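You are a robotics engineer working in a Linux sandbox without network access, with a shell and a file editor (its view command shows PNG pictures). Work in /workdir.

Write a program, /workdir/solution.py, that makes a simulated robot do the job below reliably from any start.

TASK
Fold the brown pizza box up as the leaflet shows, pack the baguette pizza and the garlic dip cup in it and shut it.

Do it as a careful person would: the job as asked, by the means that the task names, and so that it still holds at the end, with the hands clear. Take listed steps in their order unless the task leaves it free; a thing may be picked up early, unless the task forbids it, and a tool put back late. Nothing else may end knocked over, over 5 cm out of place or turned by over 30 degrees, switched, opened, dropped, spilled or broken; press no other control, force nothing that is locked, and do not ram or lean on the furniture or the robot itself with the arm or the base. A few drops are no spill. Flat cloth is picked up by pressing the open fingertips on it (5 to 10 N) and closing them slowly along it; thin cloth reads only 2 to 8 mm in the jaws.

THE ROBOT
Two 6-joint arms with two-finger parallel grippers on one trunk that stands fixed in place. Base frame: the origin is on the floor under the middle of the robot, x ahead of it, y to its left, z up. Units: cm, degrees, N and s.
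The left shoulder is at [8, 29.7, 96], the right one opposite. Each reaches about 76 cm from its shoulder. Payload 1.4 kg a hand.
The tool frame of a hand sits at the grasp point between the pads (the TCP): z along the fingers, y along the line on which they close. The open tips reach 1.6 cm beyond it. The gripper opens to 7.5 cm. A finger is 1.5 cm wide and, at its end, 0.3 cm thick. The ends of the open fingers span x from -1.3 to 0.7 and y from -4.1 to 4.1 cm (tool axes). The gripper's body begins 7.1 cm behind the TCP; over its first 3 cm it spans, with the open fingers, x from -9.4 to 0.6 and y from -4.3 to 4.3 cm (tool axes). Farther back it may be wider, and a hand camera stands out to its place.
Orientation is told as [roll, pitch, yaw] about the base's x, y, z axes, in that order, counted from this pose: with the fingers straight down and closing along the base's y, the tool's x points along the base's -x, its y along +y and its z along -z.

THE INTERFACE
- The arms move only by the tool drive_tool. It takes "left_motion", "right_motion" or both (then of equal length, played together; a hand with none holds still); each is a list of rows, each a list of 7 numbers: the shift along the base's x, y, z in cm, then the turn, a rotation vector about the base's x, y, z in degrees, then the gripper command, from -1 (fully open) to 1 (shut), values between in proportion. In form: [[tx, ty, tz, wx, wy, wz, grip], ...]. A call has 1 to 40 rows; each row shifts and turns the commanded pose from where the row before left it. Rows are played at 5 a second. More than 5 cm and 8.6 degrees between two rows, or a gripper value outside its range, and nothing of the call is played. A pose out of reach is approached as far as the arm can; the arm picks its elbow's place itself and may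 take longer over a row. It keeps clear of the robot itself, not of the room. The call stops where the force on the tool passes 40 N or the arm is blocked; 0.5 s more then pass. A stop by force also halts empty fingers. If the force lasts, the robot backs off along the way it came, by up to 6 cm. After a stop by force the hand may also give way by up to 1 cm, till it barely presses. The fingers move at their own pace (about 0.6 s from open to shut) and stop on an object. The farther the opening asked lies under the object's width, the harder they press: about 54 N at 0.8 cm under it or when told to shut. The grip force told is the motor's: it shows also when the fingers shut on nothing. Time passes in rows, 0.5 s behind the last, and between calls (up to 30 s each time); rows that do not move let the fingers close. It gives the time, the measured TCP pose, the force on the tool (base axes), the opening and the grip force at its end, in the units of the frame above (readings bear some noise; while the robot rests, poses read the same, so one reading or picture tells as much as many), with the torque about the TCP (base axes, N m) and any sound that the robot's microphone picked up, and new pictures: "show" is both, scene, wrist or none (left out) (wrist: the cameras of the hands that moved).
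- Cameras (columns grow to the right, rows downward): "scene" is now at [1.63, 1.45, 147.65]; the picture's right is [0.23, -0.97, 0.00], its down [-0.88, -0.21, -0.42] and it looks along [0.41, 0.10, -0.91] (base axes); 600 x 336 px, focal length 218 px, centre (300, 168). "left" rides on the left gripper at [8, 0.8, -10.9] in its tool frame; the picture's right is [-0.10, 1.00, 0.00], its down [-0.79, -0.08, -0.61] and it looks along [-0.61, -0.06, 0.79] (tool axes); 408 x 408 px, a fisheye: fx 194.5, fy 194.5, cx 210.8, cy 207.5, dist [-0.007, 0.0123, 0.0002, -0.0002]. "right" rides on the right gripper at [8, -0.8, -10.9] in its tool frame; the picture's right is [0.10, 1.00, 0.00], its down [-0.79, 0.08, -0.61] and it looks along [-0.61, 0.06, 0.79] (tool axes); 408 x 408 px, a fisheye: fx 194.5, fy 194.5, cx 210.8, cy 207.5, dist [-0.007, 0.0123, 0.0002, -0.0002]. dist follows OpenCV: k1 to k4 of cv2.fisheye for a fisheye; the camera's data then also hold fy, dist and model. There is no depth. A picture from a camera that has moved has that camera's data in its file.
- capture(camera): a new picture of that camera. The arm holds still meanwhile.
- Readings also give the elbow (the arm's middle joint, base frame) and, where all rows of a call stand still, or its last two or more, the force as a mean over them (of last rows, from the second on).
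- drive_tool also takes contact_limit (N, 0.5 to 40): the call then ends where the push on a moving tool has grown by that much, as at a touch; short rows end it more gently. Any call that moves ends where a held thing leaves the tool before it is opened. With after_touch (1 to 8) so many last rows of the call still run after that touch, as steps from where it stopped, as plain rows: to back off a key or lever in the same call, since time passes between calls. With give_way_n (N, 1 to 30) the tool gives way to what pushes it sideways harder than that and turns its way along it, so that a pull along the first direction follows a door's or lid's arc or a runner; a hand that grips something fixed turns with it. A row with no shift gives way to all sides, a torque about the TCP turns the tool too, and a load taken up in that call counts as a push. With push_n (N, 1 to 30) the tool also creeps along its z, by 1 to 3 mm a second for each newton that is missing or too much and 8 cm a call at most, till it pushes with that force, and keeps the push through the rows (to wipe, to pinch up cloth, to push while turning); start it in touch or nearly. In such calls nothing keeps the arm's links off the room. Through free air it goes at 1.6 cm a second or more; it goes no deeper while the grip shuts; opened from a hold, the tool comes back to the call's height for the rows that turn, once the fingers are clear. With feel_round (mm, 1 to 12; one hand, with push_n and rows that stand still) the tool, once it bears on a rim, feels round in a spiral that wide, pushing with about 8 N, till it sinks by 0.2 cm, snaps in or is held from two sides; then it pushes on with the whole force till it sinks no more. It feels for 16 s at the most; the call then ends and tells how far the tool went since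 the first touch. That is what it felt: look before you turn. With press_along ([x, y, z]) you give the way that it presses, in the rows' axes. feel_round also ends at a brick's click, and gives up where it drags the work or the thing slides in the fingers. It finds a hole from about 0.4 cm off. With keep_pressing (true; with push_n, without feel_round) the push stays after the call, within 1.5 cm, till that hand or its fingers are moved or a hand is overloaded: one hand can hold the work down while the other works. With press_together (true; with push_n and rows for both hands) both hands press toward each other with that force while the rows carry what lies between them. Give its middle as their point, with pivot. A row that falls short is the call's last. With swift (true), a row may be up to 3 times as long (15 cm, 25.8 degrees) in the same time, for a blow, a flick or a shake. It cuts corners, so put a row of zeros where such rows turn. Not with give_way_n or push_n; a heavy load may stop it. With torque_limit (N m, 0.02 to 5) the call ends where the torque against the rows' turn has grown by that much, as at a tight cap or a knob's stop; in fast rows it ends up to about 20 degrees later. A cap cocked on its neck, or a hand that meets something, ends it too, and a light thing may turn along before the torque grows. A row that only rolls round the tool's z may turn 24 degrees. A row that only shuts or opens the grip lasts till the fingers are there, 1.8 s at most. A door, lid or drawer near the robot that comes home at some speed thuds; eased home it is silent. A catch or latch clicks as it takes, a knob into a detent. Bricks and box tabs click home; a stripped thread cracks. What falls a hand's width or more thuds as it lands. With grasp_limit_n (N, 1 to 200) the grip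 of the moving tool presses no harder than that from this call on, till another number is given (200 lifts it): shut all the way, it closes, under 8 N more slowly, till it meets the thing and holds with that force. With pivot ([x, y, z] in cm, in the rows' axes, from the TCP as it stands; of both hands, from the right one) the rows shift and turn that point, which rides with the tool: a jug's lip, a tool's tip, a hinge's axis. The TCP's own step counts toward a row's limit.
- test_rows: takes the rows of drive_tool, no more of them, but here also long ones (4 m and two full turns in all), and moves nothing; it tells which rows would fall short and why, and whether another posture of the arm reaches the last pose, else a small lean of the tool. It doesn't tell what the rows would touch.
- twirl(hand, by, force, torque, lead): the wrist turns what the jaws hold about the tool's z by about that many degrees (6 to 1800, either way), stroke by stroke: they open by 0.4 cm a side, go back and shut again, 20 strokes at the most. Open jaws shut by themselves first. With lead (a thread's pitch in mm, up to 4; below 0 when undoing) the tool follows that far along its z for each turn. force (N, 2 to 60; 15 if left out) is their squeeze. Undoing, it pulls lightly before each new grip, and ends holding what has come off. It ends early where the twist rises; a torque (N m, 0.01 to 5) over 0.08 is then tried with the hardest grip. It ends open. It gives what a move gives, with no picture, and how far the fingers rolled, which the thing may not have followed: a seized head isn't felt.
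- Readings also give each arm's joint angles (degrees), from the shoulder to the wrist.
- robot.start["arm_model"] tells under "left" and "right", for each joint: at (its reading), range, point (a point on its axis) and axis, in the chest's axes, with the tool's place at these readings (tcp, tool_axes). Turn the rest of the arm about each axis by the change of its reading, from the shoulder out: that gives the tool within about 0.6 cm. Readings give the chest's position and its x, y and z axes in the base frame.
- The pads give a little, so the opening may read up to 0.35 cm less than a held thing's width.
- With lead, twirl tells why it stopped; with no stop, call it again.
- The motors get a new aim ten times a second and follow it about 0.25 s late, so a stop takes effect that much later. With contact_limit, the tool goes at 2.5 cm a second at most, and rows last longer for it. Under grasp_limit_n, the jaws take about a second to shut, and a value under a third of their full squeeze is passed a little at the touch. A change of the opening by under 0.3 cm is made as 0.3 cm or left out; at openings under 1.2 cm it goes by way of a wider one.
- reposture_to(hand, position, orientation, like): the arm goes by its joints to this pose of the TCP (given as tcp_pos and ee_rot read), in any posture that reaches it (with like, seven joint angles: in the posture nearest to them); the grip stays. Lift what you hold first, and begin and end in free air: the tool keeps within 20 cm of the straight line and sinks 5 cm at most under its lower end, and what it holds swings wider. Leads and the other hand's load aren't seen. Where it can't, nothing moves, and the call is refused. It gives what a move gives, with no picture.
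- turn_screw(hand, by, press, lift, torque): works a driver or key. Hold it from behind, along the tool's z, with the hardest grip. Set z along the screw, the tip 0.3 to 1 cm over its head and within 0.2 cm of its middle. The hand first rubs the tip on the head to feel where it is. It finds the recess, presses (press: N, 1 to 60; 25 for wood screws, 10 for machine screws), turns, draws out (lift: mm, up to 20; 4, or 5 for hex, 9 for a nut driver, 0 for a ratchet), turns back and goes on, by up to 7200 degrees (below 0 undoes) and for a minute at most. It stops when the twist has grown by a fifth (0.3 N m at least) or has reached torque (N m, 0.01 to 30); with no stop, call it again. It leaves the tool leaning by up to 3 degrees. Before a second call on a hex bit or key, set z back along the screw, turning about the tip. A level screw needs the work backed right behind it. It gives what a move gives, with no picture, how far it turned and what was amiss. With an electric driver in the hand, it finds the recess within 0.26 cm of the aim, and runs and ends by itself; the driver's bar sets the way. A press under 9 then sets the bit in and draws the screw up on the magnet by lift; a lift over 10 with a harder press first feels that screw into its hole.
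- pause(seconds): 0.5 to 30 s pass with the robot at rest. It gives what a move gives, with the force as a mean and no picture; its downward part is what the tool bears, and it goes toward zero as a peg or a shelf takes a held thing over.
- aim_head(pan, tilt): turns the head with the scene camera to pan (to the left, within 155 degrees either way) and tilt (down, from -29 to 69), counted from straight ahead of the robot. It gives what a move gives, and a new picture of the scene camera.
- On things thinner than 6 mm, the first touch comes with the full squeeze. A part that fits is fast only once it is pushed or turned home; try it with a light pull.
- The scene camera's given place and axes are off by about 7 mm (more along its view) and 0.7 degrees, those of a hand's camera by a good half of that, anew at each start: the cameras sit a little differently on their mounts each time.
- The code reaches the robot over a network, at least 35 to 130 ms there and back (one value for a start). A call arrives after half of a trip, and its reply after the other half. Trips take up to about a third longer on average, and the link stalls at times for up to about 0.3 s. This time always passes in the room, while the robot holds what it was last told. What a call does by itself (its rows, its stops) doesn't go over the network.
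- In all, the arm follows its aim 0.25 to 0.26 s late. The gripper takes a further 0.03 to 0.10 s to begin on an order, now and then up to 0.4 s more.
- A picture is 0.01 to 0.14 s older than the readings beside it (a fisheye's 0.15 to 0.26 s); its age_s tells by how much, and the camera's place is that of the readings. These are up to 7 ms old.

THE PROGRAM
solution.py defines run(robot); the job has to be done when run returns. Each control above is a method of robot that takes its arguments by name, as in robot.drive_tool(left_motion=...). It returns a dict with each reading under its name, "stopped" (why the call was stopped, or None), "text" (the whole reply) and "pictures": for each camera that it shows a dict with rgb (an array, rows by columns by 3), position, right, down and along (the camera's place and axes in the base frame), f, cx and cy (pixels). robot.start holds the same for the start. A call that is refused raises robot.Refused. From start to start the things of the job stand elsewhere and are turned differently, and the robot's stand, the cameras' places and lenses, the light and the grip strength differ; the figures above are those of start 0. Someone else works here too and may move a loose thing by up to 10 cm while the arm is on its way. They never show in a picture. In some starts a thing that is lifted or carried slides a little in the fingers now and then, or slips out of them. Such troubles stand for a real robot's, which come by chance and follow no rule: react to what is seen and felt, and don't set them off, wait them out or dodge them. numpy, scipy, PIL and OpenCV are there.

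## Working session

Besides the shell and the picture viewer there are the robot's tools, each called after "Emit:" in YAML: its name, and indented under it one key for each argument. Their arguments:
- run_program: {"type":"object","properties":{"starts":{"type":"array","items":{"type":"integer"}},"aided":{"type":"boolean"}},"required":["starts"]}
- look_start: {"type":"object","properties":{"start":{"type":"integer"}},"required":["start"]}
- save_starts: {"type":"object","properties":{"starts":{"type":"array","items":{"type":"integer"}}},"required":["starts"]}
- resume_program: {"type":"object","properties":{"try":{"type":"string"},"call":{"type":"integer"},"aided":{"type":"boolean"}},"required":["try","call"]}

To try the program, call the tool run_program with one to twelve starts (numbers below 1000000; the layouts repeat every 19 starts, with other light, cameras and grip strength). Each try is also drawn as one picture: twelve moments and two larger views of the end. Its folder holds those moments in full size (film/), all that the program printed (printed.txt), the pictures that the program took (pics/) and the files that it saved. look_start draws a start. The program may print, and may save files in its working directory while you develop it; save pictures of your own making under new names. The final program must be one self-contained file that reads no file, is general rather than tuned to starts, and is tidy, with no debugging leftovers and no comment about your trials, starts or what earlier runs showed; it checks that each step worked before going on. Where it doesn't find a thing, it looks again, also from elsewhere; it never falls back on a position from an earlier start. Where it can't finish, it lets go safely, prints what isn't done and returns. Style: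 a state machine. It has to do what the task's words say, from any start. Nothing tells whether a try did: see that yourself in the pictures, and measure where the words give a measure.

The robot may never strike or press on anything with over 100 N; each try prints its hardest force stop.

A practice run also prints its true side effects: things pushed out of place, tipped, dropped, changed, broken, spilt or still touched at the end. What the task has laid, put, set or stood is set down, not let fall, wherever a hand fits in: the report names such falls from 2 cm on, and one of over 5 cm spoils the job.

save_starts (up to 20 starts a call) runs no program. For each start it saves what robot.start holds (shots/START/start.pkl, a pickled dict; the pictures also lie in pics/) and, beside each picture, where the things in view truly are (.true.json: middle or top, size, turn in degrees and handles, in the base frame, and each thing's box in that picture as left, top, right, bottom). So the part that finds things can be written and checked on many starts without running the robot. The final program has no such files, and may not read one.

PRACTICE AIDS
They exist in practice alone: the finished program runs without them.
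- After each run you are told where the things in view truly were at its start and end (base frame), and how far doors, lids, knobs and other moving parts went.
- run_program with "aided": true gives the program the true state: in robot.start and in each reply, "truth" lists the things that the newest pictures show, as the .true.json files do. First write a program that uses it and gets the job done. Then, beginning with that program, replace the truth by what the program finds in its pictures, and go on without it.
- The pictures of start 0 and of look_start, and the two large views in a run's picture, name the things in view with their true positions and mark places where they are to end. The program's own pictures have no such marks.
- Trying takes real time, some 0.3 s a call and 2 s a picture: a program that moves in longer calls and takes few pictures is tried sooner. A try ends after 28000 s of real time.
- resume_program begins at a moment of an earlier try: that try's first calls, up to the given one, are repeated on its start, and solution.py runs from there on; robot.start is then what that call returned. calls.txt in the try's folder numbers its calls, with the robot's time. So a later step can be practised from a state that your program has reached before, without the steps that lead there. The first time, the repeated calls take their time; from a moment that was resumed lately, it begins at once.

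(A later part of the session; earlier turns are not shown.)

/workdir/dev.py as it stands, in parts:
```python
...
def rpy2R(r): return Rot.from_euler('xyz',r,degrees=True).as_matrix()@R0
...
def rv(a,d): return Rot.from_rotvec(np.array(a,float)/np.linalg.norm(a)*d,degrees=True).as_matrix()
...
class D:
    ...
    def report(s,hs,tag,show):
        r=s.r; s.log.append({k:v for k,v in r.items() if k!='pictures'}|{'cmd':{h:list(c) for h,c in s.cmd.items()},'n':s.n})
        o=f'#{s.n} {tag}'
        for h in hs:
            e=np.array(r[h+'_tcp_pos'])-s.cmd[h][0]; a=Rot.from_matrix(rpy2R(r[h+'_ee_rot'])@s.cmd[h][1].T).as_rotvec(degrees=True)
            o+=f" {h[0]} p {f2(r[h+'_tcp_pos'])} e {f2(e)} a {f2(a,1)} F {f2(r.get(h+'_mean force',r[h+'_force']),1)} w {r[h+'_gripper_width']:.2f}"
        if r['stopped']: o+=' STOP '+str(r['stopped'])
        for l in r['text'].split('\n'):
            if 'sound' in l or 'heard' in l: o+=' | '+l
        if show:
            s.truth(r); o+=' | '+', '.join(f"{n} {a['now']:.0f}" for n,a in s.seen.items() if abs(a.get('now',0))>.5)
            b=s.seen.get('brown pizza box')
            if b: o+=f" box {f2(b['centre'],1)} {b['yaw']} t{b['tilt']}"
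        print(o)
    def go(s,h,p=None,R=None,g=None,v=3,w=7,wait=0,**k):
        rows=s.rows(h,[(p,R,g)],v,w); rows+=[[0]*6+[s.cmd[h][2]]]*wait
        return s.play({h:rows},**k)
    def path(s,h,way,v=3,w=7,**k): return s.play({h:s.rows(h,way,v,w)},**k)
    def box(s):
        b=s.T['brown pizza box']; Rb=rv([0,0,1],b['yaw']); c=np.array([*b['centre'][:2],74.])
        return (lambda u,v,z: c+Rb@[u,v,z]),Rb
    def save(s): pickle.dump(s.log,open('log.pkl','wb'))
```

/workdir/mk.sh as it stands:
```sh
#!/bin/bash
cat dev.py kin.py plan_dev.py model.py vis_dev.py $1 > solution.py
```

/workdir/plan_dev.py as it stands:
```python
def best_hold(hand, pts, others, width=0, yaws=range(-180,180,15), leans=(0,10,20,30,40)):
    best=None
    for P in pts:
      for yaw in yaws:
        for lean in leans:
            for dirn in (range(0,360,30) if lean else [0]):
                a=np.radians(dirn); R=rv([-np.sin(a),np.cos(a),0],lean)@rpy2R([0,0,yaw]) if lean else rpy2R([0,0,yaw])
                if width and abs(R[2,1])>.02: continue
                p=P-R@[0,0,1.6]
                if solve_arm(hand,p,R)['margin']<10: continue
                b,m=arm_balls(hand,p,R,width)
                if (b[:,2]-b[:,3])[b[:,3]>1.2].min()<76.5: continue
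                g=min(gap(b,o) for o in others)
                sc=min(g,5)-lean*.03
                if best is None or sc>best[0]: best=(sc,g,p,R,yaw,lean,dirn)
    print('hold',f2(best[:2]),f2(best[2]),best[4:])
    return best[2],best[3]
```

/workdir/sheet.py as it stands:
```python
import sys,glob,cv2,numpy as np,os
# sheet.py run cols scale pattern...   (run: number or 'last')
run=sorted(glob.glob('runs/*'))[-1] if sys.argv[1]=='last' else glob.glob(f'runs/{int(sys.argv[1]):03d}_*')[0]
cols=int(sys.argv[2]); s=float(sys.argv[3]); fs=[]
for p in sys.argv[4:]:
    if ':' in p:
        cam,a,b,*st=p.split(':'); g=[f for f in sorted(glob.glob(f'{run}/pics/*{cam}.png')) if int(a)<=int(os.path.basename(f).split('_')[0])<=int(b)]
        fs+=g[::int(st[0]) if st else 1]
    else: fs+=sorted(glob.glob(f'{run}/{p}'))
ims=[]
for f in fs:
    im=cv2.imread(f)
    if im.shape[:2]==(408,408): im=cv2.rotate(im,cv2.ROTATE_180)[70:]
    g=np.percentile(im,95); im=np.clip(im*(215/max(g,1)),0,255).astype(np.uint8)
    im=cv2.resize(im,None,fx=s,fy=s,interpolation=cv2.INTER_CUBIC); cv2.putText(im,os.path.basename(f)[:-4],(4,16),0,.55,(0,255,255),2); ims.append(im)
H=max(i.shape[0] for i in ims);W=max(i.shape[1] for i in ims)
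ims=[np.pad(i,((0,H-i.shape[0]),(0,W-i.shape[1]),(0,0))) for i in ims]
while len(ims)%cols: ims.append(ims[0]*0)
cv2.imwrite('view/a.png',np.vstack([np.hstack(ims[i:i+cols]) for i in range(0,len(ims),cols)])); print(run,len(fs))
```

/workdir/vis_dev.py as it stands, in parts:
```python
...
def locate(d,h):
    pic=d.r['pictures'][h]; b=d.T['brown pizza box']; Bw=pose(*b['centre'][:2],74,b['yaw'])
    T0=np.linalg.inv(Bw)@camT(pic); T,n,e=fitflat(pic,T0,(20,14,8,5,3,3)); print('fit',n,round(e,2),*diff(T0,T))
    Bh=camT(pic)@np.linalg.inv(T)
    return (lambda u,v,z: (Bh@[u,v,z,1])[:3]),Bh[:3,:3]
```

Emit:
run_program:
  starts: [9]
  aided: true

```text
start 9: the program ran to its end; ended at 59 s after 31 calls; force stops 0; side effects: pizza box is still touched; picture: runs/008_start9/film.png
truly, at the start (base frame, cm): brown pizza box middle [43.5, 11.6, 74.1], turned -3.0 degrees; baguette pizza middle [38.4, -13.2, 75.3], turned -17.0 degrees; brown pizza box inside top [43.5, 11.7, 74.3], turned -3.0 degrees; garlic dip cup middle [60.5, -10.7, 75.4], turned 27.0 degrees; brown pizza box left front ear middle [31.8, 0.2, 74.1], turned to -0.0 degrees (shut 90.0, open 0.0); brown pizza box inner wall middle [42.8, -5.1, 74.1], turned to 0.0 degrees (shut 90.0, open 0.0); brown pizza box wall top middle [42.9, -2.6, 74.1], turned to 0.0 degrees (shut 90.0, open 0.0); brown pizza box left side middle [32.3, 12.1, 74.1], turned to 0.0 degrees (shut 90.0, open 0.0); brown pizza box front wall middle [43.0, -0.1, 74.1], turned to -0.0 degrees (shut 90.0, open 0.0); brown pizza box left back ear middle [32.9, 23.7, 74.1], turned to 0.0 degrees (shut 90.0, open 0.0); brown pizza box back wall middle [44.1, 23.3, 74.1], turned to -0.0 degrees (shut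 90.0, open 0.0); brown pizza box left lid wing middle [34.4, 35.2, 74.1], turned to 0.0 degrees (shut 90.0, open 0.0); brown pizza box right front ear middle [54.2, -0.9, 74.1], turned to -0.0 degrees (shut 90.0, open 0.0); brown pizza box lid middle [44.6, 34.5, 74.1], turned to 0.0 degrees (shut 90.0, open 0.0); brown pizza box right side middle [54.7, 11.0, 74.1], turned to 0.0 degrees (shut 90.0, open 0.0); brown pizza box right back ear middle [55.3, 22.7, 74.1], turned to 0.0 degrees (shut 90.0, open 0.0)
truly, at the end (base frame, cm): brown pizza box middle [43.6, 11.5, 74.1], turned -3.0 degrees; baguette pizza middle [38.4, -13.2, 75.3], turned -17.0 degrees; brown pizza box inside top [43.6, 11.7, 74.3], turned -3.0 degrees; garlic dip cup middle [60.5, -10.7, 75.4], turned 27.0 degrees; brown pizza box right side middle [54.8, 11.0, 74.2], turned to 0.0 degrees (shut 90.0, open 0.0); brown pizza box front wall middle [43.0, -0.2, 74.2], turned to 0.0 degrees (shut 90.0, open 0.0); brown pizza box wall top middle [42.9, -2.7, 74.2], turned to -0.0 degrees (shut 90.0, open 0.0); brown pizza box inner wall middle [42.8, -5.1, 74.2], turned to -0.0 degrees (shut 90.0, open 0.0); brown pizza box right front ear middle [54.2, -0.9, 74.2], turned to 0.0 degrees (shut 90.0, open 0.0); brown pizza box left front ear middle [31.8, 0.1, 74.2], turned to -0.0 degrees (shut 90.0, open 0.0); brown pizza box right back ear middle [55.3, 22.6, 74.2], turned to 0.0 degrees (shut 90.0, open 0.0); brown pizza box back wall middle [44.1, 23.2, 74.1], turned to 0.0 degrees (shut 90.0, open 0.0); brown pizza box left side middle [32.3, 12.0, 74.1], turned to -0.0 degrees (shut 90.0, open 0.0); brown pizza box left back ear middle [32.9, 23.7, 74.2], turned to 0.0 degrees (shut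 90.0, open 0.0); leaflet middle [72.9, 18.0, 87.3], turned -76.0 degrees; brown pizza box right lid wing middle [54.9, 34.2, 74.1], turned to 0.0 degrees (shut 90.0, open 0.0)
truly, parts that move: brown pizza box left front ear turns from 90 (shut) to 0 (open) degrees: -0 at the start, -0 to -0 on the way, -0 at the end; brown pizza box inner wall turns from 90 (shut) to 0 (open) degrees: 0 at the start, 0 to 0 on the way, -0 at the end; brown pizza box wall top turns from 90 (shut) to 0 (open) degrees: 0 at the start, 0 to 0 on the way, -0 at the end; brown pizza box left side turns from 90 (shut) to 0 (open) degrees: 0 at the start, 0 to 0 on the way, -0 at the end; brown pizza box front wall turns from 90 (shut) to 0 (open) degrees: -0 at the start, -0 to -0 on the way, 0 at the end; brown pizza box left back ear turns from 90 (shut) to 0 (open) degrees: 0 at the start, 0 to 0 on the way, 0 at the end; brown pizza box back wall turns from 90 (shut) to 0 (open) degrees: -0 at the start, -0 to -0 on the way, 0 at the end; brown pizza box left lid wing turns from 90 (shut) to 0 (open) degrees: 0 at the start, 0 to 0 on the way, 0 at the end
-0.6 0.2 -0.6 w 7.50 |  box 43.5 11.6 74.1 -3.0 t0
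fit 121 0.17 [ 0.33 -0.04  0.21] [-1.8  1.  -2.4]
#12  r p 34.32 1.39 80.29 e 2.17 -8.41 4.48 a 0.7 -4.5 -10.0 F 0.4 0.4 0.4 w 7.50
#13 -9.8 -0.3 r p 38.67 1.20 80.24 e 2.17 -8.55 4.36 a 0.5 -4.6 -10.1 F -0.7 -1.3 0.5 w 7.50 |  box 43.5 11.5 74.1 -3.0 t0
#14 -9.8 0.4 r p 38.64 1.14 80.59 e 2.15 -8.59 4.01 a 0.2 -4.3 -10.1 F -0.2 -0.2 0.1 w 7.50 |  box 43.5 11.5 74.1 -3.0 t0
#15 -9.8 1 r p 38.60 0.93 80.89 e 2.12 -8.78 3.71 a -0.2 -4.1 -10.2 F -0.8 -0.5 0.7 w 7.50 |  box 43.5 11.5 74.1 -3.0 t0
#16 -9.8 1.6 r p 38.64 0.92 81.54 e 2.17 -8.77 3.76 a -0.1 -4.2 -10.2 F 0.5 0.2 0.4 w 7.50 |  box 43.5 11.5 74.1 -3.0 t0
#17 -9.5 2.3 r p 38.99 1.13 82.47 e 2.24 -8.53 3.98 a 0.2 -4.4 -10.1 F -0.9 0.0 -1.1 w 7.50 |  box 43.5 11.5 74.1 -3.0 t0
#18  r p 33.68 0.98 83.84 e 2.29 -8.69 3.76 a 3.3 -3.8 -9.6 F 0.9 1.7 -0.3 w 7.50 |  box 43.5 11.5 74.1 -3.0 t0
fit 113 0.15 [ 0.49 -0.09  0.17] [-1.6  1.  -2.3]
#19  r p 33.49 1.31 81.41 e 2.34 -8.47 4.43 a 4.1 -4.0 -9.3 F -0.3 -0.5 0.2 w 7.50
#20 -9.8 -0.3 r p 37.74 1.31 81.51 e 2.24 -8.42 4.45 a 4.0 -4.4 -9.5 F -0.4 -1.2 0.3 w 7.50 |  box 43.5 11.5 74.1 -3.0 t0
#21 -9.8 0.4 r p 37.62 1.19 81.67 e 2.14 -8.52 3.91 a 3.5 -4.2 -9.4 F -0.2 0.5 -0.7 w 7.50 |  box 43.5 11.5 74.1 -3.0 t0
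#22 -9.8 1 r p 37.59 1.28 82.32 e 2.12 -8.41 3.96 a 3.5 -4.2 -9.3 F 1.3 2.7 -1.0 w 7.50 |  box 43.5 11.5 74.1 -3.0 t0
#23 -9.8 1.6 r p 37.63 1.22 82.91 e 2.17 -8.46 3.95 a 3.4 -4.1 -9.4 F -0.1 -0.9 -0.8 w 7.50 |  box 43.5 11.5 74.1 -3.0 t0
#24 -9.5 2.3 r p 37.96 1.18 83.65 e 2.21 -8.47 3.98 a 3.4 -4.1 -9.4 F 0.6 0.8 -0.4 w 7.50 |  box 43.5 11.5 74.1 -3.0 t0
#25  r p 34.18 1.22 83.82 e 2.31 -8.49 4.54 a 0.9 -4.1 -9.8 F -0.3 -0.6 -0.4 w 7.50 |  box 43.5 11.5 74.1 -3.0 t0
fit 124 0.17 [ 0.28 -0.06  0.23] [-1.8  0.9 -2.3]
#26  r p 34.45 1.36 80.18 e 2.20 -8.39 4.45 a 0.2 -4.2 -10.1 F -0.8 -1.5 0.1 w 7.50
#27 -8.8 -0.3 r p 39.94 1.27 80.23 e 2.34 -8.40 4.41 a 0.3 -4.5 -10.1 F -0.4 0.1 -0.5 w 7.50 |  box 43.5 11.5 74.1 -3.0 t0
#28 -8.8 0.4 r p 40.02 1.16 80.70 e 2.43 -8.49 4.18 a -0.0 -4.3 -10.1 F -1.2 0.5 1.2 w 7.50 |  box 43.5 11.5 74.1 -3.0 t0
#29 -8.8 1 r p 39.86 0.96 80.77 e 2.28 -8.67 3.65 a -0.5 -3.8 -10.1 F -0.2 0.4 -0.6 w 7.50 |  box 43.5 11.5 74.1 -3.0 t0
#30 -8.8 1.6 r p 39.90 0.98 81.53 e 2.33 -8.64 3.81 a -0.3 -4.0 -10.1 F -1.0 0.7 0.1 w 7.50 |  box 43.6 11.5 74.1 -3.0 t0
#31 -8.5 2.3 r p 40.11 1.09 82.24 e 2.25 -8.50 3.82 a -0.2 -4.0 -10.1 F -0.5 -0.5 -0.3 w 7.50 |  box 43.6 11.5 74.1 -3.0 t0
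```

```bash
cd /workdir; head -12 runs/008*/printed.txt; python3 sheet.py last 2 1 'film/0[1-4]*'
```

```text
#1  r p 30.02 -13.90 94.96 e 0.02 0.10 -0.04 a -0.3 0.2 -0.4 F -0.7 -0.7 -1.2 w 7.50
hold -1.83 -1.23 49.61 8.76 75.80 (60, 20, 60)
#2  l p 49.79 8.77 81.75 e 0.18 0.01 -0.05 a -0.2 -0.5 -0.5 F -3.4 0.2 -0.1 w 0.00
#3  l p 49.84 8.65 76.07 e 0.23 -0.11 3.77 a -2.5 0.6 0.3 F -1.0 2.6 10.5 w 0.00
#4  r p 31.59 0.49 85.31 e -0.98 -8.68 6.08 a 1.4 3.9 -10.2 F -1.2 -1.6 -0.1 w 7.50 |  box 43.5 11.6 74.1 -3.0 t0
fit 147 0.21 [0.39 0.01 0.45] [-2.2  1.  -2.6]
#5  r p 30.67 1.35 81.95 e -1.01 -8.70 5.62 a 1.3 4.1 -9.7 F 0.7 0.6 0.0 w 7.50
#6 -10.8 -0.3 r p 34.21 1.45 82.39 e -0.82 -8.57 6.00 a 1.6 3.5 -9.7 F -1.7 -0.1 0.3 w 7.50 |  box 43.5 11.6 74.1 -3.0 t0
#7 -10.8 0.4 r p 34.08 1.38 82.74 e -0.93 -8.61 5.65 a 1.0 3.8 -9.7 F -0.3 -0.3 -0.1 w 7.50 |  box 43.5 11.6 74.1 -3.0 t0
#8 -10.8 1 r p 34.08 1.37 82.90 e -0.92 -8.60 5.21 a 0.8 4.0 -9.7 F -0.3 -0.6 0.2 w 7.50 |  box 43.5 11.6 74.1 -3.0 t0
#9 -10.8 1.6 r p 34.08 1.37 82.91 e -0.91 -8.58 4.62 a 0.9 4.0 -9.7 F 0.4 -0.2 -0.2 w 7.50 |  box 43.5 11.6 74.1 -3.0 t0
#10 -10.5 2.3 r p 34.09 1.38 82.91 e -1.19 -8.54 3.92 a 0.9 4.0 -9.7 F -0.6 -0.2 -0.6 w 7.50 |  box 43.5 11.6 74.1 -3.0 t0
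runs/008_start9 4
```

View /workdir/view/a.png

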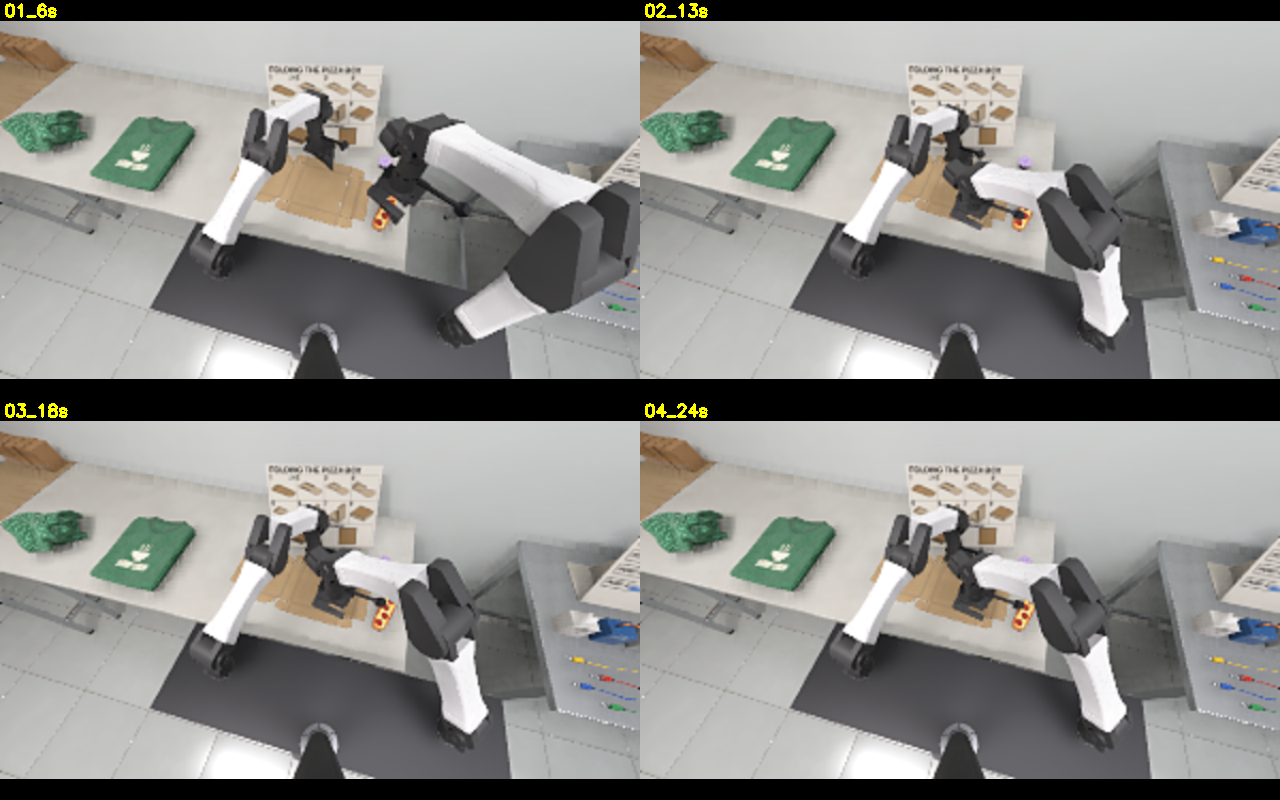

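```bash
cd /workdir
python3 - <<'E'
s=open('dev.py').read()
s=s.replace("""            if 'sound' in l or 'heard' in l: o+=' | '+l
""","""            if not l.startswith(('t:','left_','right_','chest','head','left joints','right joints')): o+=' | '+l
""")
open('dev.py','w').write(s)
E
cat > e4.py <<'E'
def G(w): return float(np.clip(1-2*w/7.5,-1,1))
def run(robot):
    d=D(robot); B,Rb=d.box(); h='left'
    d.go('right',[25,-30,95],rpy2R([0,0,0]),-1)
    def P(u,z,t,w,V=0,s=-1):
        # inner finger's tip at (s*u, V, z), tool leaning inward by t
        R=Rb@rv([0,1,0],-s*t)@rpy2R([0,0,-90]); k=np.sign((Rb.T@R)[0,1])
        return B(s*u,V,z)-R@[0,-s*k*w/2,1.6],R,G(w)
    d.go(h,*P(6.3,3,0,7.5),wait=3,show='wrist')
    B,Rb=locate(d,h)
    d.go(h,*P(6.3,3,0,7.5),wait=3,show='wrist')
    B,Rb=locate(d,h)
    d.go(h,*P(6.3,-1.3,-3,7.5),v=.5,wait=1,show='wrist')
    B_,_=locate(d,h)
    for u,t,w in ((6.5,-2,7.1),(6.8,0,6.7),(7,2,6.3),(7.2,6,6.0),(7.3,12,5.7),(7.4,20,5.3),(7.6,25,4.5),(8,20,3.2),(8.4,10,1.8),(8.7,0,1.2)):
        d.go(h,*P(u,-1.5,t,w),v=.5,w=3,wait=1,show='wrist',tag=f'{t} {w}')
    for t in (0,20,35,50):
        d.go(h,*P(8.7,0.3,t,1.2),v=1,w=5,wait=1,show='wrist',tag=f'fold {t}')
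        d.go(h,*P(7,0.8,0,6),v=1,w=5,wait=2,show='wrist',tag=f'free')
        d.go(h,*P(8.7,0.3,0,1.2),v=1,w=5)
    d.go(h,*P(7,6,0,6),v=1,w=5,wait=2)
    robot.pause(seconds=10); d.n+=1
    d.go(h,None,wait=1,show='wrist')
    d.save()
E
./mk.sh e4.py
```

```text
(no output)
```

Emit:
run_program:
  starts: [9]
  aided: true

```text
start 9: the program ran to its end; ended at 56 s after 29 calls; force stops 0; side effects: none; picture: runs/009_start9/film.png
truly, at the start (base frame, cm): brown pizza box middle [43.5, 11.6, 74.1], turned -3.0 degrees; baguette pizza middle [38.4, -13.2, 75.3], turned -17.0 degrees; brown pizza box inside top [43.5, 11.7, 74.3], turned -3.0 degrees; garlic dip cup middle [60.5, -10.7, 75.4], turned 27.0 degrees; brown pizza box left front ear middle [31.8, 0.2, 74.1], turned to -0.0 degrees (shut 90.0, open 0.0); brown pizza box inner wall middle [42.8, -5.1, 74.1], turned to 0.0 degrees (shut 90.0, open 0.0); brown pizza box wall top middle [42.9, -2.6, 74.1], turned to 0.0 degrees (shut 90.0, open 0.0); brown pizza box left side middle [32.3, 12.1, 74.1], turned to 0.0 degrees (shut 90.0, open 0.0); brown pizza box front wall middle [43.0, -0.1, 74.1], turned to -0.0 degrees (shut 90.0, open 0.0); brown pizza box left back ear middle [32.9, 23.7, 74.1], turned to 0.0 degrees (shut 90.0, open 0.0); brown pizza box back wall middle [44.1, 23.3, 74.1], turned to -0.0 degrees (shut 90.0, open 0.0); brown pizza box left lid wing middle [34.4, 35.2, 74.1], turned to 0.0 degrees (shut 90.0, open 0.0); brown pizza box right front ear middle [54.2, -0.9, 74.1], turned to -0.0 degrees (shut 90.0, open 0.0); brown pizza box lid middle [44.6, 34.5, 74.1], turned to 0.0 degrees (shut 90.0, open 0.0); brown pizza box right side middle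 [54.7, 11.0, 74.1], turned to 0.0 degrees (shut 90.0, open 0.0); brown pizza box right back ear middle [55.3, 22.7, 74.1], turned to 0.0 degrees (shut 90.0, open 0.0)
truly, at the end (base frame, cm): brown pizza box middle [46.4, 12.2, 74.2], turned 0.0 degrees; baguette pizza middle [38.4, -13.2, 75.3], turned -17.0 degrees; brown pizza box inside top [46.4, 12.3, 74.3], turned 0.0 degrees; garlic dip cup middle [60.5, -10.7, 75.4], turned 27.0 degrees; brown pizza box left side middle [35.1, 12.2, 74.2], turned to 0.0 degrees (shut 90.0, open 0.0); brown pizza box left back ear middle [35.2, 23.9, 74.2], turned to 0.1 degrees (shut 90.0, open 0.0); brown pizza box left front ear middle [35.1, 0.3, 74.2], turned to 0.0 degrees (shut 90.0, open 0.0); brown pizza box back wall middle [46.4, 23.9, 74.1], turned to 0.0 degrees (shut 90.0, open 0.0); brown pizza box front wall middle [46.3, 0.4, 74.2], turned to 0.0 degrees (shut 90.0, open 0.0); brown pizza box wall top middle [46.3, -2.1, 74.2], turned to -0.0 degrees (shut 90.0, open 0.0); brown pizza box inner wall middle [46.3, -4.5, 74.2], turned to 0.0 degrees (shut 90.0, open 0.0); brown pizza box left lid wing middle [36.2, 35.4, 74.2], turned to 0.0 degrees (shut 90.0, open 0.0); brown pizza box right side middle [57.6, 12.1, 74.2], turned to 0.0 degrees (shut 90.0, open 0.0); brown pizza box lid middle [46.5, 35.1, 74.1], turned to -0.0 degrees (shut 90.0, open 0.0); brown pizza box right back ear middle [57.6, 23.8, 74.2], turned to 0.0 degrees (shut 90.0, open 0.0); brown pizza box right front ear middle [57.5, 0.2, 74.2], turned to 0.0 degrees (shut 90.0, open 0.0)
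truly, parts that move: brown pizza box left front ear turns from 90 (shut) to 0 (open) degrees: -0 at the start, -0 to 0.1 on the way, 0 at the end; brown pizza box inner wall turns from 90 (shut) to 0 (open) degrees: 0 at the start, 0 to 0 on the way, 0 at the end; brown pizza box wall top turns from 90 (shut) to 0 (open) degrees: 0 at the start, 0 to 0 on the way, -0 at the end; brown pizza box left side turns from 90 (shut) to 0 (open) degrees: 0 at the start, 0 to 3.8 on the way, 0 at the end; brown pizza box front wall turns from 90 (shut) to 0 (open) degrees: -0 at the start, -0 to 0.1 on the way, 0 at the end; brown pizza box left back ear turns from 90 (shut) to 0 (open) degrees: 0 at the start, 0 to 0.1 on the way, 0.1 at the end; brown pizza box back wall turns from 90 (shut) to 0 (open) degrees: -0 at the start, -0 to -0 on the way, 0 at the end; brown pizza box left lid wing turns from 90 (shut) to 0 (open) degrees: 0 at the start, 0 to 0 on the way, 0 at the end
3.35 10.54 76.14 e 0.26 0.11 1.66 a 0.9 -1.3 0.3 F -2.6 0.1 8.0 w 6.03 | left side 1 box 43.7 11.5 74.1 -3.0 t0
#9 12 5.7 l p 33.69 10.60 76.26 e 0.35 0.17 1.52 a 0.9 -1.3 0.3 F -0.6 0.2 7.2 w 5.70 | left side 1 box 43.7 11.5 74.1 -3.0 t0
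#10 20 5.3 l p 33.98 10.67 76.38 e 0.24 0.26 1.37 a 1.0 -0.7 0.1 F -0.6 -0.1 5.5 w 5.28 | left side 1 box 43.6 11.5 74.1 -3.0 t0
#11 25 4.5 l p 34.24 10.63 76.30 e 0.12 0.25 1.27 a 1.0 -0.7 0.1 F 0.5 -0.3 5.4 w 4.47 | left side 1 box 43.6 11.5 74.1 -3.0 t0
#12 20 3.2 l p 34.34 10.45 76.05 e 0.20 0.10 1.37 a 0.4 -0.2 0.1 F 0.9 -1.0 5.8 w 3.17 | left side 1 box 43.5 11.5 74.1 -3.0 t0
#13 10 1.8 l p 34.38 10.29 75.91 e 0.28 -0.05 1.55 a 0.3 -0.1 0.1 F -0.7 0.2 8.2 w 1.74 | left side 1 box 43.4 11.5 74.1 -3.0 t0
#14 0 1.2 l p 34.21 10.19 76.04 e 0.39 -0.16 1.83 a 0.2 -1.0 0.2 F 0.8 -1.9 11.2 w 1.25 |  box 43.3 11.5 74.1 -3.0 t0
#15 fold 0 l p 34.21 10.26 76.19 e 0.47 -0.22 0.19 a 0.1 -1.0 0.3 F 1.9 -1.6 0.5 w 1.23 |  box 43.3 11.5 74.1 -3.0 t0
#16 free l p 33.14 10.69 76.27 e 0.12 0.11 -0.20 a 0.5 0.1 0.0 F 0.8 -0.4 -0.7 w 6.03 |  box 43.1 11.5 74.2 -3.0 t0
#17  l p 33.83 10.53 76.20 e 0.09 0.05 0.20 a 0.3 -0.4 -0.2 F -0.2 0.1 -0.4 w 1.23
#18 fold 20 l p 34.34 10.43 76.25 e 0.03 -0.01 0.11 a -0.1 -0.4 0.1 F -0.6 1.1 0.1 w 1.23 |  box 43.1 11.5 74.2 -3.0 t0
#19 free l p 32.84 10.76 76.36 e -0.18 0.18 -0.11 a 0.4 0.5 -0.1 F 1.3 -0.7 -1.0 w 5.98 |  box 43.3 11.6 74.2 -3.0 t0
#20  l p 33.65 10.51 76.21 e -0.09 0.03 0.21 a -0.2 0.0 -0.1 F -1.4 1.9 0.8 w 1.19
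#21 fold 35 l p 34.85 10.41 76.34 e 0.09 0.01 0.23 a -0.2 -0.5 -0.0 F -0.1 1.1 0.2 w 1.19 |  box 43.3 11.6 74.2 -3.0 t0
#22 free l p 33.05 10.75 76.32 e 0.03 0.17 -0.15 a 0.1 0.4 0.2 F 0.9 -0.7 -0.7 w 6.03 |  box 43.5 11.7 74.1 -3.0 t0
#23  l p 33.90 10.52 76.18 e 0.16 0.04 0.18 a -0.3 -0.4 -0.2 F -0.3 0.6 -0.1 w 1.17
#24 fold 50 l p 36.80 9.42 75.49 e 1.62 -0.93 -0.47 a -3.6 -14.0 1.1 F -4.9 2.8 2.1 w 1.14 | left hand out of reach, approached as far as the arm can: row 9 (row 9: joint 4 at its end (1 is at the shoulder); short by 0.3 cm and 3.0 degrees) |  box 44.2 11.3 74.1 -2.0 t0
#25 free l p 32.60 10.85 76.47 e -0.42 0.27 0.00 a -0.5 -7.6 0.6 F 0.3 -0.8 2.1 w 5.94 |  box 44.3 12.0 74.2 -2.0 t0
#26  l p 32.92 10.92 76.23 e -0.82 0.44 0.23 a -0.6 -7.4 0.4 F -2.0 0.1 2.3 w 1.17
#27  l p 32.43 11.48 81.31 e -0.36 0.53 -0.34 a -0.5 -7.8 0.4 F -0.2 -0.0 -1.2 w 5.96
#29  l p 32.45 11.45 81.34 e -0.34 0.50 -0.31 a -0.5 -7.8 0.4 F -0.1 0.2 -0.5 w 5.96 |  box 46.4 12.2 74.2 0.0 t0
```

```bash
cd /workdir; head -12 runs/009*/printed.txt; cat > crop.py <<'E'
import sys,glob,cv2,numpy as np,os
# crop.py cam first last cols scale [x0 y0 x1 y1]  (last run; picture turned 180)
run=sorted(glob.glob('runs/*'))[-1]; cam=sys.argv[1]; a,b,cols=map(int,sys.argv[2:5]); s=float(sys.argv[5]); c=list(map(int,sys.argv[6:10])) or [100,160,310,290]
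ims=[]
for f in sorted(glob.glob(f'{run}/pics/*{cam}.png'))[a:b]:
    im=cv2.imread(f)
    if cam!='scene': im=cv2.rotate(im,cv2.ROTATE_180)
    im=im[c[1]:c[3],c[0]:c[2]]; im=np.clip(im*(225/np.percentile(im,98)),0,255).astype(np.uint8)
    im=cv2.resize(im,None,fx=s,fy=s,interpolation=cv2.INTER_CUBIC); cv2.putText(im,os.path.basename(f)[:3],(4,16),0,.55,(0,255,255),2); ims.append(im)
while len(ims)%cols: ims.append(ims[0]*0)
cv2.imwrite('view/a.png',np.vstack([np.hstack(ims[i:i+cols]) for i in range(0,len(ims),cols)]))
E
python3 crop.py left 3 12 3 2.2
```

```text
#1  r p 24.79 -29.93 94.96 e -0.21 0.07 -0.04 a -0.4 -0.1 0.1 F 0.9 0.0 -0.3 w 7.50
#2  l p 33.63 12.25 78.77 e 0.17 0.12 0.17 a 0.1 -0.0 0.2 F -0.8 0.4 0.5 w 7.50 |  box 43.5 11.6 74.1 -3.0 t0
fit 102 0.15 [0.85 0.47 0.69] [3.9 2.8 1.9]
#3  l p 32.86 11.25 78.42 e 0.06 0.29 -0.03 a 0.5 0.3 0.1 F 0.8 -0.7 -0.6 w 7.50 |  box 43.5 11.6 74.1 -3.0 t0
fit 98 0.15 [0.74 0.71 0.52] [4.  2.8 1.9]
#4  l p 33.05 10.57 75.91 e 0.06 0.15 1.74 a 0.4 0.4 0.0 F -1.2 0.4 12.1 w 7.50 |  box 43.5 11.6 74.2 -3.0 t0
fit 90 0.21 [0.79 0.71 0.69] [3.9 2.9 1.8]
#5 -2 7.1 l p 33.07 10.60 75.88 e 0.05 0.19 1.83 a 0.7 -0.5 0.3 F -3.1 0.3 11.1 w 7.08 |  box 43.4 11.6 74.1 -3.0 t0
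#6 0 6.7 l p 33.18 10.55 75.90 e 0.21 0.13 1.73 a 1.4 -1.1 0.3 F -3.6 0.3 12.1 w 6.80 | left side 2 box 43.5 11.6 74.1 -3.0 t0
#7 2 6.3 l p 33.19 10.52 75.96 e 0.17 0.09 1.68 a 1.2 -1.4 0.3 F -2.8 -0.3 11.1 w 6.34 | left side 4 box 43.7 11.5 74.1 -3.0 t0
#8 6 6.0 l p 33.35 10.54 76.14 e 0.26 0.11 1.66 a 0.9 -1.3 0.3 F -2.6 0.1 8.0 w 6.03 | left side 1 box 43.7 11.5 74.1 -3.0 t0
#9 12 5.7 l p 33.69 10.60 76.26 e 0.35 0.17 1.52 a 0.9 -1.3 0.3 F -0.6 0.2 7.2 w 5.70 | left side 1 box 43.7 11.5 74.1 -3.0 t0
```

View /workdir/view/a.png

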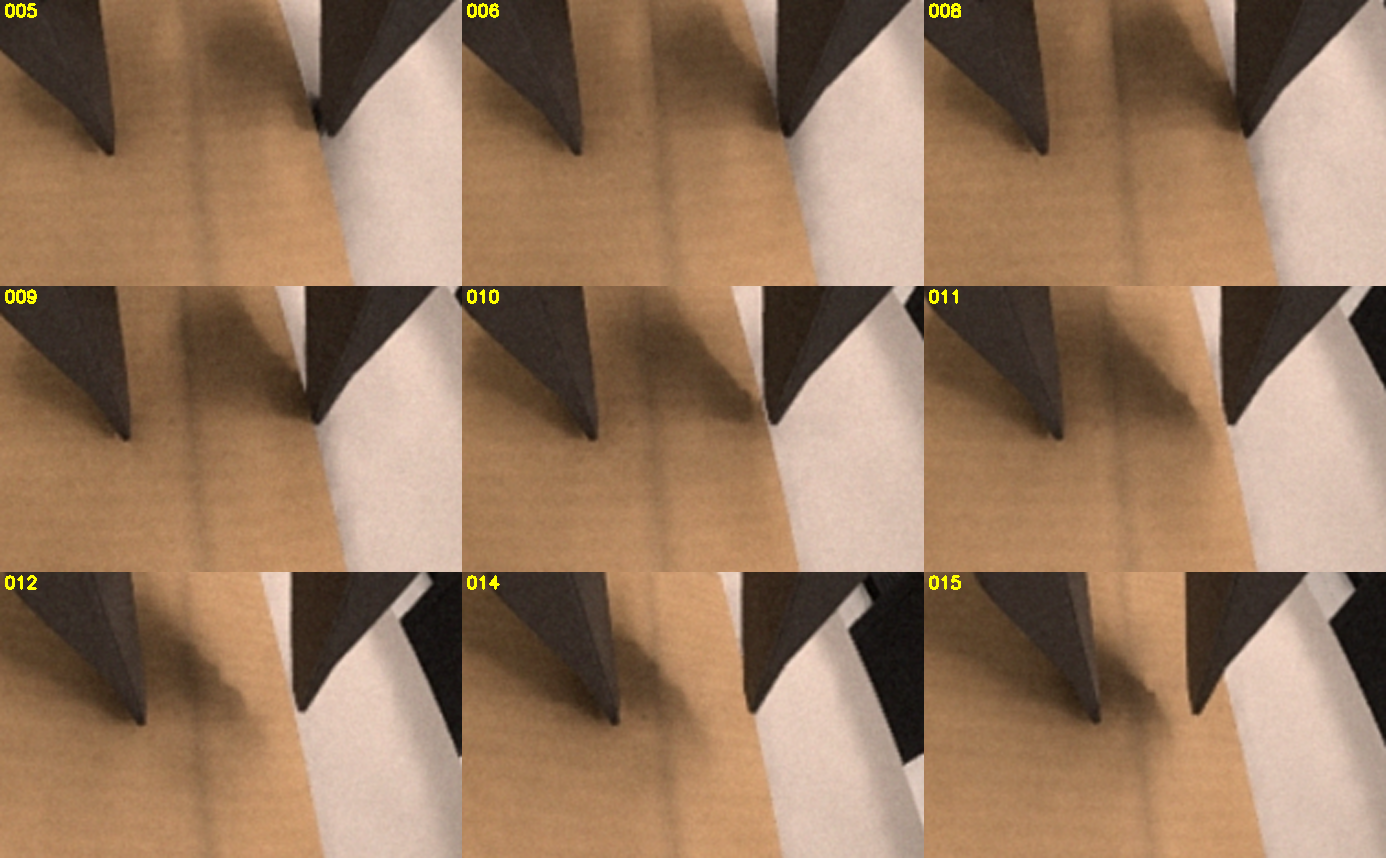

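```bash
cd /workdir && ls && cat dev.py && cat model.py
```

```text
ba.py
crop.py
dev.py
e1.py
e2.py
e3.py
e4.py
fit0.py
kin.py
lib.py
mk.sh
model.py
pics
plan_dev.py
runs
sheet.py
shots
show.py
solution.py
start0
t.py
view
vis_dev.py
import numpy as np, cv2, time, pickle
from scipy.spatial.transform import Rotation as Rot
R0=np.diag([-1.,1,-1])
def rpy2R(r): return Rot.from_euler('xyz',r,degrees=True).as_matrix()@R0
def R2rpy(R): return Rot.from_matrix(R@R0.T).as_euler('xyz',degrees=True)
def rv(a,d): return Rot.from_rotvec(np.array(a,float)/np.linalg.norm(a)*d,degrees=True).as_matrix()
f2=lambda a,n=2: ' '.join(f'{x:.{n}f}' for x in np.ravel(a))
class D:
    def __init__(s,robot):
        s.robot=robot; s.r=robot.start; s.log=[]; s.n=0
        s.cmd={h:[np.array(s.r[h+'_tcp_pos']),rpy2R(s.r[h+'_ee_rot']),1-2*s.r[h+'_gripper_width']/7.5] for h in('left','right')}
        for h in s.cmd: s.cmd[h][2]=float(np.clip(s.cmd[h][2],-1,1))
        s.T={}; s.truth(s.r)
    def truth(s,r):
        t=r.get('truth') or []
        if isinstance(t,dict): t=t['things']
        s.seen={a['name'].replace('brown pizza box ',''):a for a in t}; s.T.update(s.seen)
    def rows(s,h,way,v=3,w=7):
        out=[]
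        for p,R,g in way:
            c=s.cmd[h]; p=c[0] if p is None else np.array(p,float); R=c[1] if R is None else R; g=c[2] if g is None else g
            d=p-c[0]; a=Rot.from_matrix(R@c[1].T).as_rotvec(degrees=True)
            n=int(max(np.linalg.norm(d)/v,np.linalg.norm(a)/w)-1e-6)+1
            out+=[[*(d/n),*(a/n),g]]*n; s.cmd[h]=[p,R,g]
        return out
    def play(s,rows,show=None,tag='',**k):
        n=max(len(x) for x in rows.values())
        for h in rows: rows[h]=rows[h]+[[0]*6+[s.cmd[h][2]]]*(n-len(rows[h]))
        for i in range(0,n,40):
            a={h+'_motion':[[float(y) for y in x] for x in rows[h][i:i+40]] for h in rows}
            if show and i+40>=n: a['show']=show
            s.r=r=s.robot.drive_tool(**a,**k); s.n+=1
            if r['stopped']: break
        s.report(rows,tag,show)
        return r
    def report(s,hs,tag,show):
        r=s.r; s.log.append({k:v for k,v in r.items() if k!='pictures'}|{'cmd':{h:list(c) for h,c in s.cmd.items()},'n':s.n})
        o=f'#{s.n} {tag}'
        for h in hs:
            e=np.array(r[h+'_tcp_pos'])-s.cmd[h][0]; a=Rot.from_matrix(rpy2R(r[h+'_ee_rot'])@s.cmd[h][1].T).as_rotvec(degrees=True)
            o+=f" {h[0]} p {f2(r[h+'_tcp_pos'])} e {f2(e)} a {f2(a,1)} F {f2(r.get(h+'_mean force',r[h+'_force']),1)} w {r[h+'_gripper_width']:.2f}"
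        if r['stopped']: o+=' STOP '+str(r['stopped'])
        for l in r['text'].split('\n'):
            if not l.startswith(('t:','left_','right_','chest','head','left joints','right joints')): o+=' | '+l
        if show:
            s.truth(r); o+=' | '+', '.join(f"{n} {a['now']:.0f}" for n,a in s.seen.items() if abs(a.get('now',0))>.5)
            b=s.seen.get('brown pizza box')
            if b: o+=f" box {f2(b['centre'],1)} {b['yaw']} t{b['tilt']}"
        print(o)
    def go(s,h,p=None,R=None,g=None,v=3,w=7,wait=0,**k):
        rows=s.rows(h,[(p,R,g)],v,w); rows+=[[0]*6+[s.cmd[h][2]]]*wait
        return s.play({h:rows},**k)
    def path(s,h,way,v=3,w=7,**k): return s.play({h:s.rows(h,way,v,w)},**k)
    def box(s):
        b=s.T['brown pizza box']; Rb=rv([0,0,1],b['yaw']); c=np.array([*b['centre'][:2],74.])
        return (lambda u,v,z: c+Rb@[u,v,z]),Rb
    def save(s): pickle.dump(s.log,open('log.pkl','wb'))
THICK = .3

def _mirror(points):
    return [(-u, v) for u, v in points[::-1]]

def _both(points):
    return points + _mirror(points)

def _panels():
    """name: (parent, point on the crease, axis of the fold, outline in the flat blank)."""
    P = {'base': (None, None, None, _both([(9.05, -9.55), (9.05, 9.55)])),
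         'front': ('base', (0, -9.55), (-1, 0), _both([(9.05, -13.87), (9.05, -9.55)])),
         'top': ('front', (0, -13.87), (-1, 0), _both([(8.7, -14.55), (8.7, -13.87)])),
         'inner': ('top', (0, -14.55), (-1, 0), _both([(3.3, -18.53), (3.6, -18.83), (6.4, -18.83), (6.7, -18.53), (8.4, -18.53), (8.7, -14.55)])),
         'back': ('base', (0, 9.55), (1, 0), _both([(9.05, 9.55), (9.05, 13.87)])),
         'lid': ('back', (0, 13.87), (1, 0), _both([(8.58, 13.87), (8.58, 32.0)])),
         'flap': ('lid', (0, 32.0), (1, 0), _both([(7.95, 32.0), (6.85, 35.35)]))}
    for s, tag in ((1, '+'), (-1, '-')):
        m = (lambda q: q) if s > 0 else _mirror
        P['side' + tag] = ('base', (9.05 * s, 0), (0, -s), m([(9.05, -9.22), (13.35, -9.22), (13.35, 9.22), (9.05, 9.22)]))
        P['fear' + tag] = ('side' + tag, (0, -9.22), (-1, 0), m([(9.33, -14.67), (12.1, -14.67), (13.08, -12.7), (13.08, -9.22), (9.33, -9.22)]))
        P['bear' + tag] = ('side' + tag, (0, 9.22), (1, 0), m([(9.33, 9.22), (13.08, 9.22), (13.08, 12.2), (12.1, 14.09), (9.33, 14.09)]))
        P['wing' + tag] = ('lid', (8.58 * s, 0), (0, -s), m([(8.58, 14.4), (9.8, 15.05), (10.8, 16.2), (11.93, 18.25), (11.93, 29.85), (8.58, 31.2)]))
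    return P

PANELS = _panels()

def panel_frames(angles):
    """For each panel the 4x4 move from the flat blank to its folded place, in the box's frame."""
    F = {}
    for name, (parent, at, axis, _) in PANELS.items():
        T = np.eye(4)
        if parent:
            c = np.array([*at, THICK / 2])
            T[:3, :3] = Rot.from_rotvec(np.array([*axis, 0.]) * np.radians(angles.get(name, 0.))).as_matrix()
            T[:3, 3] = c - T[:3, :3] @ c
            T = F[parent] @ T
        F[name] = T
    return F
```

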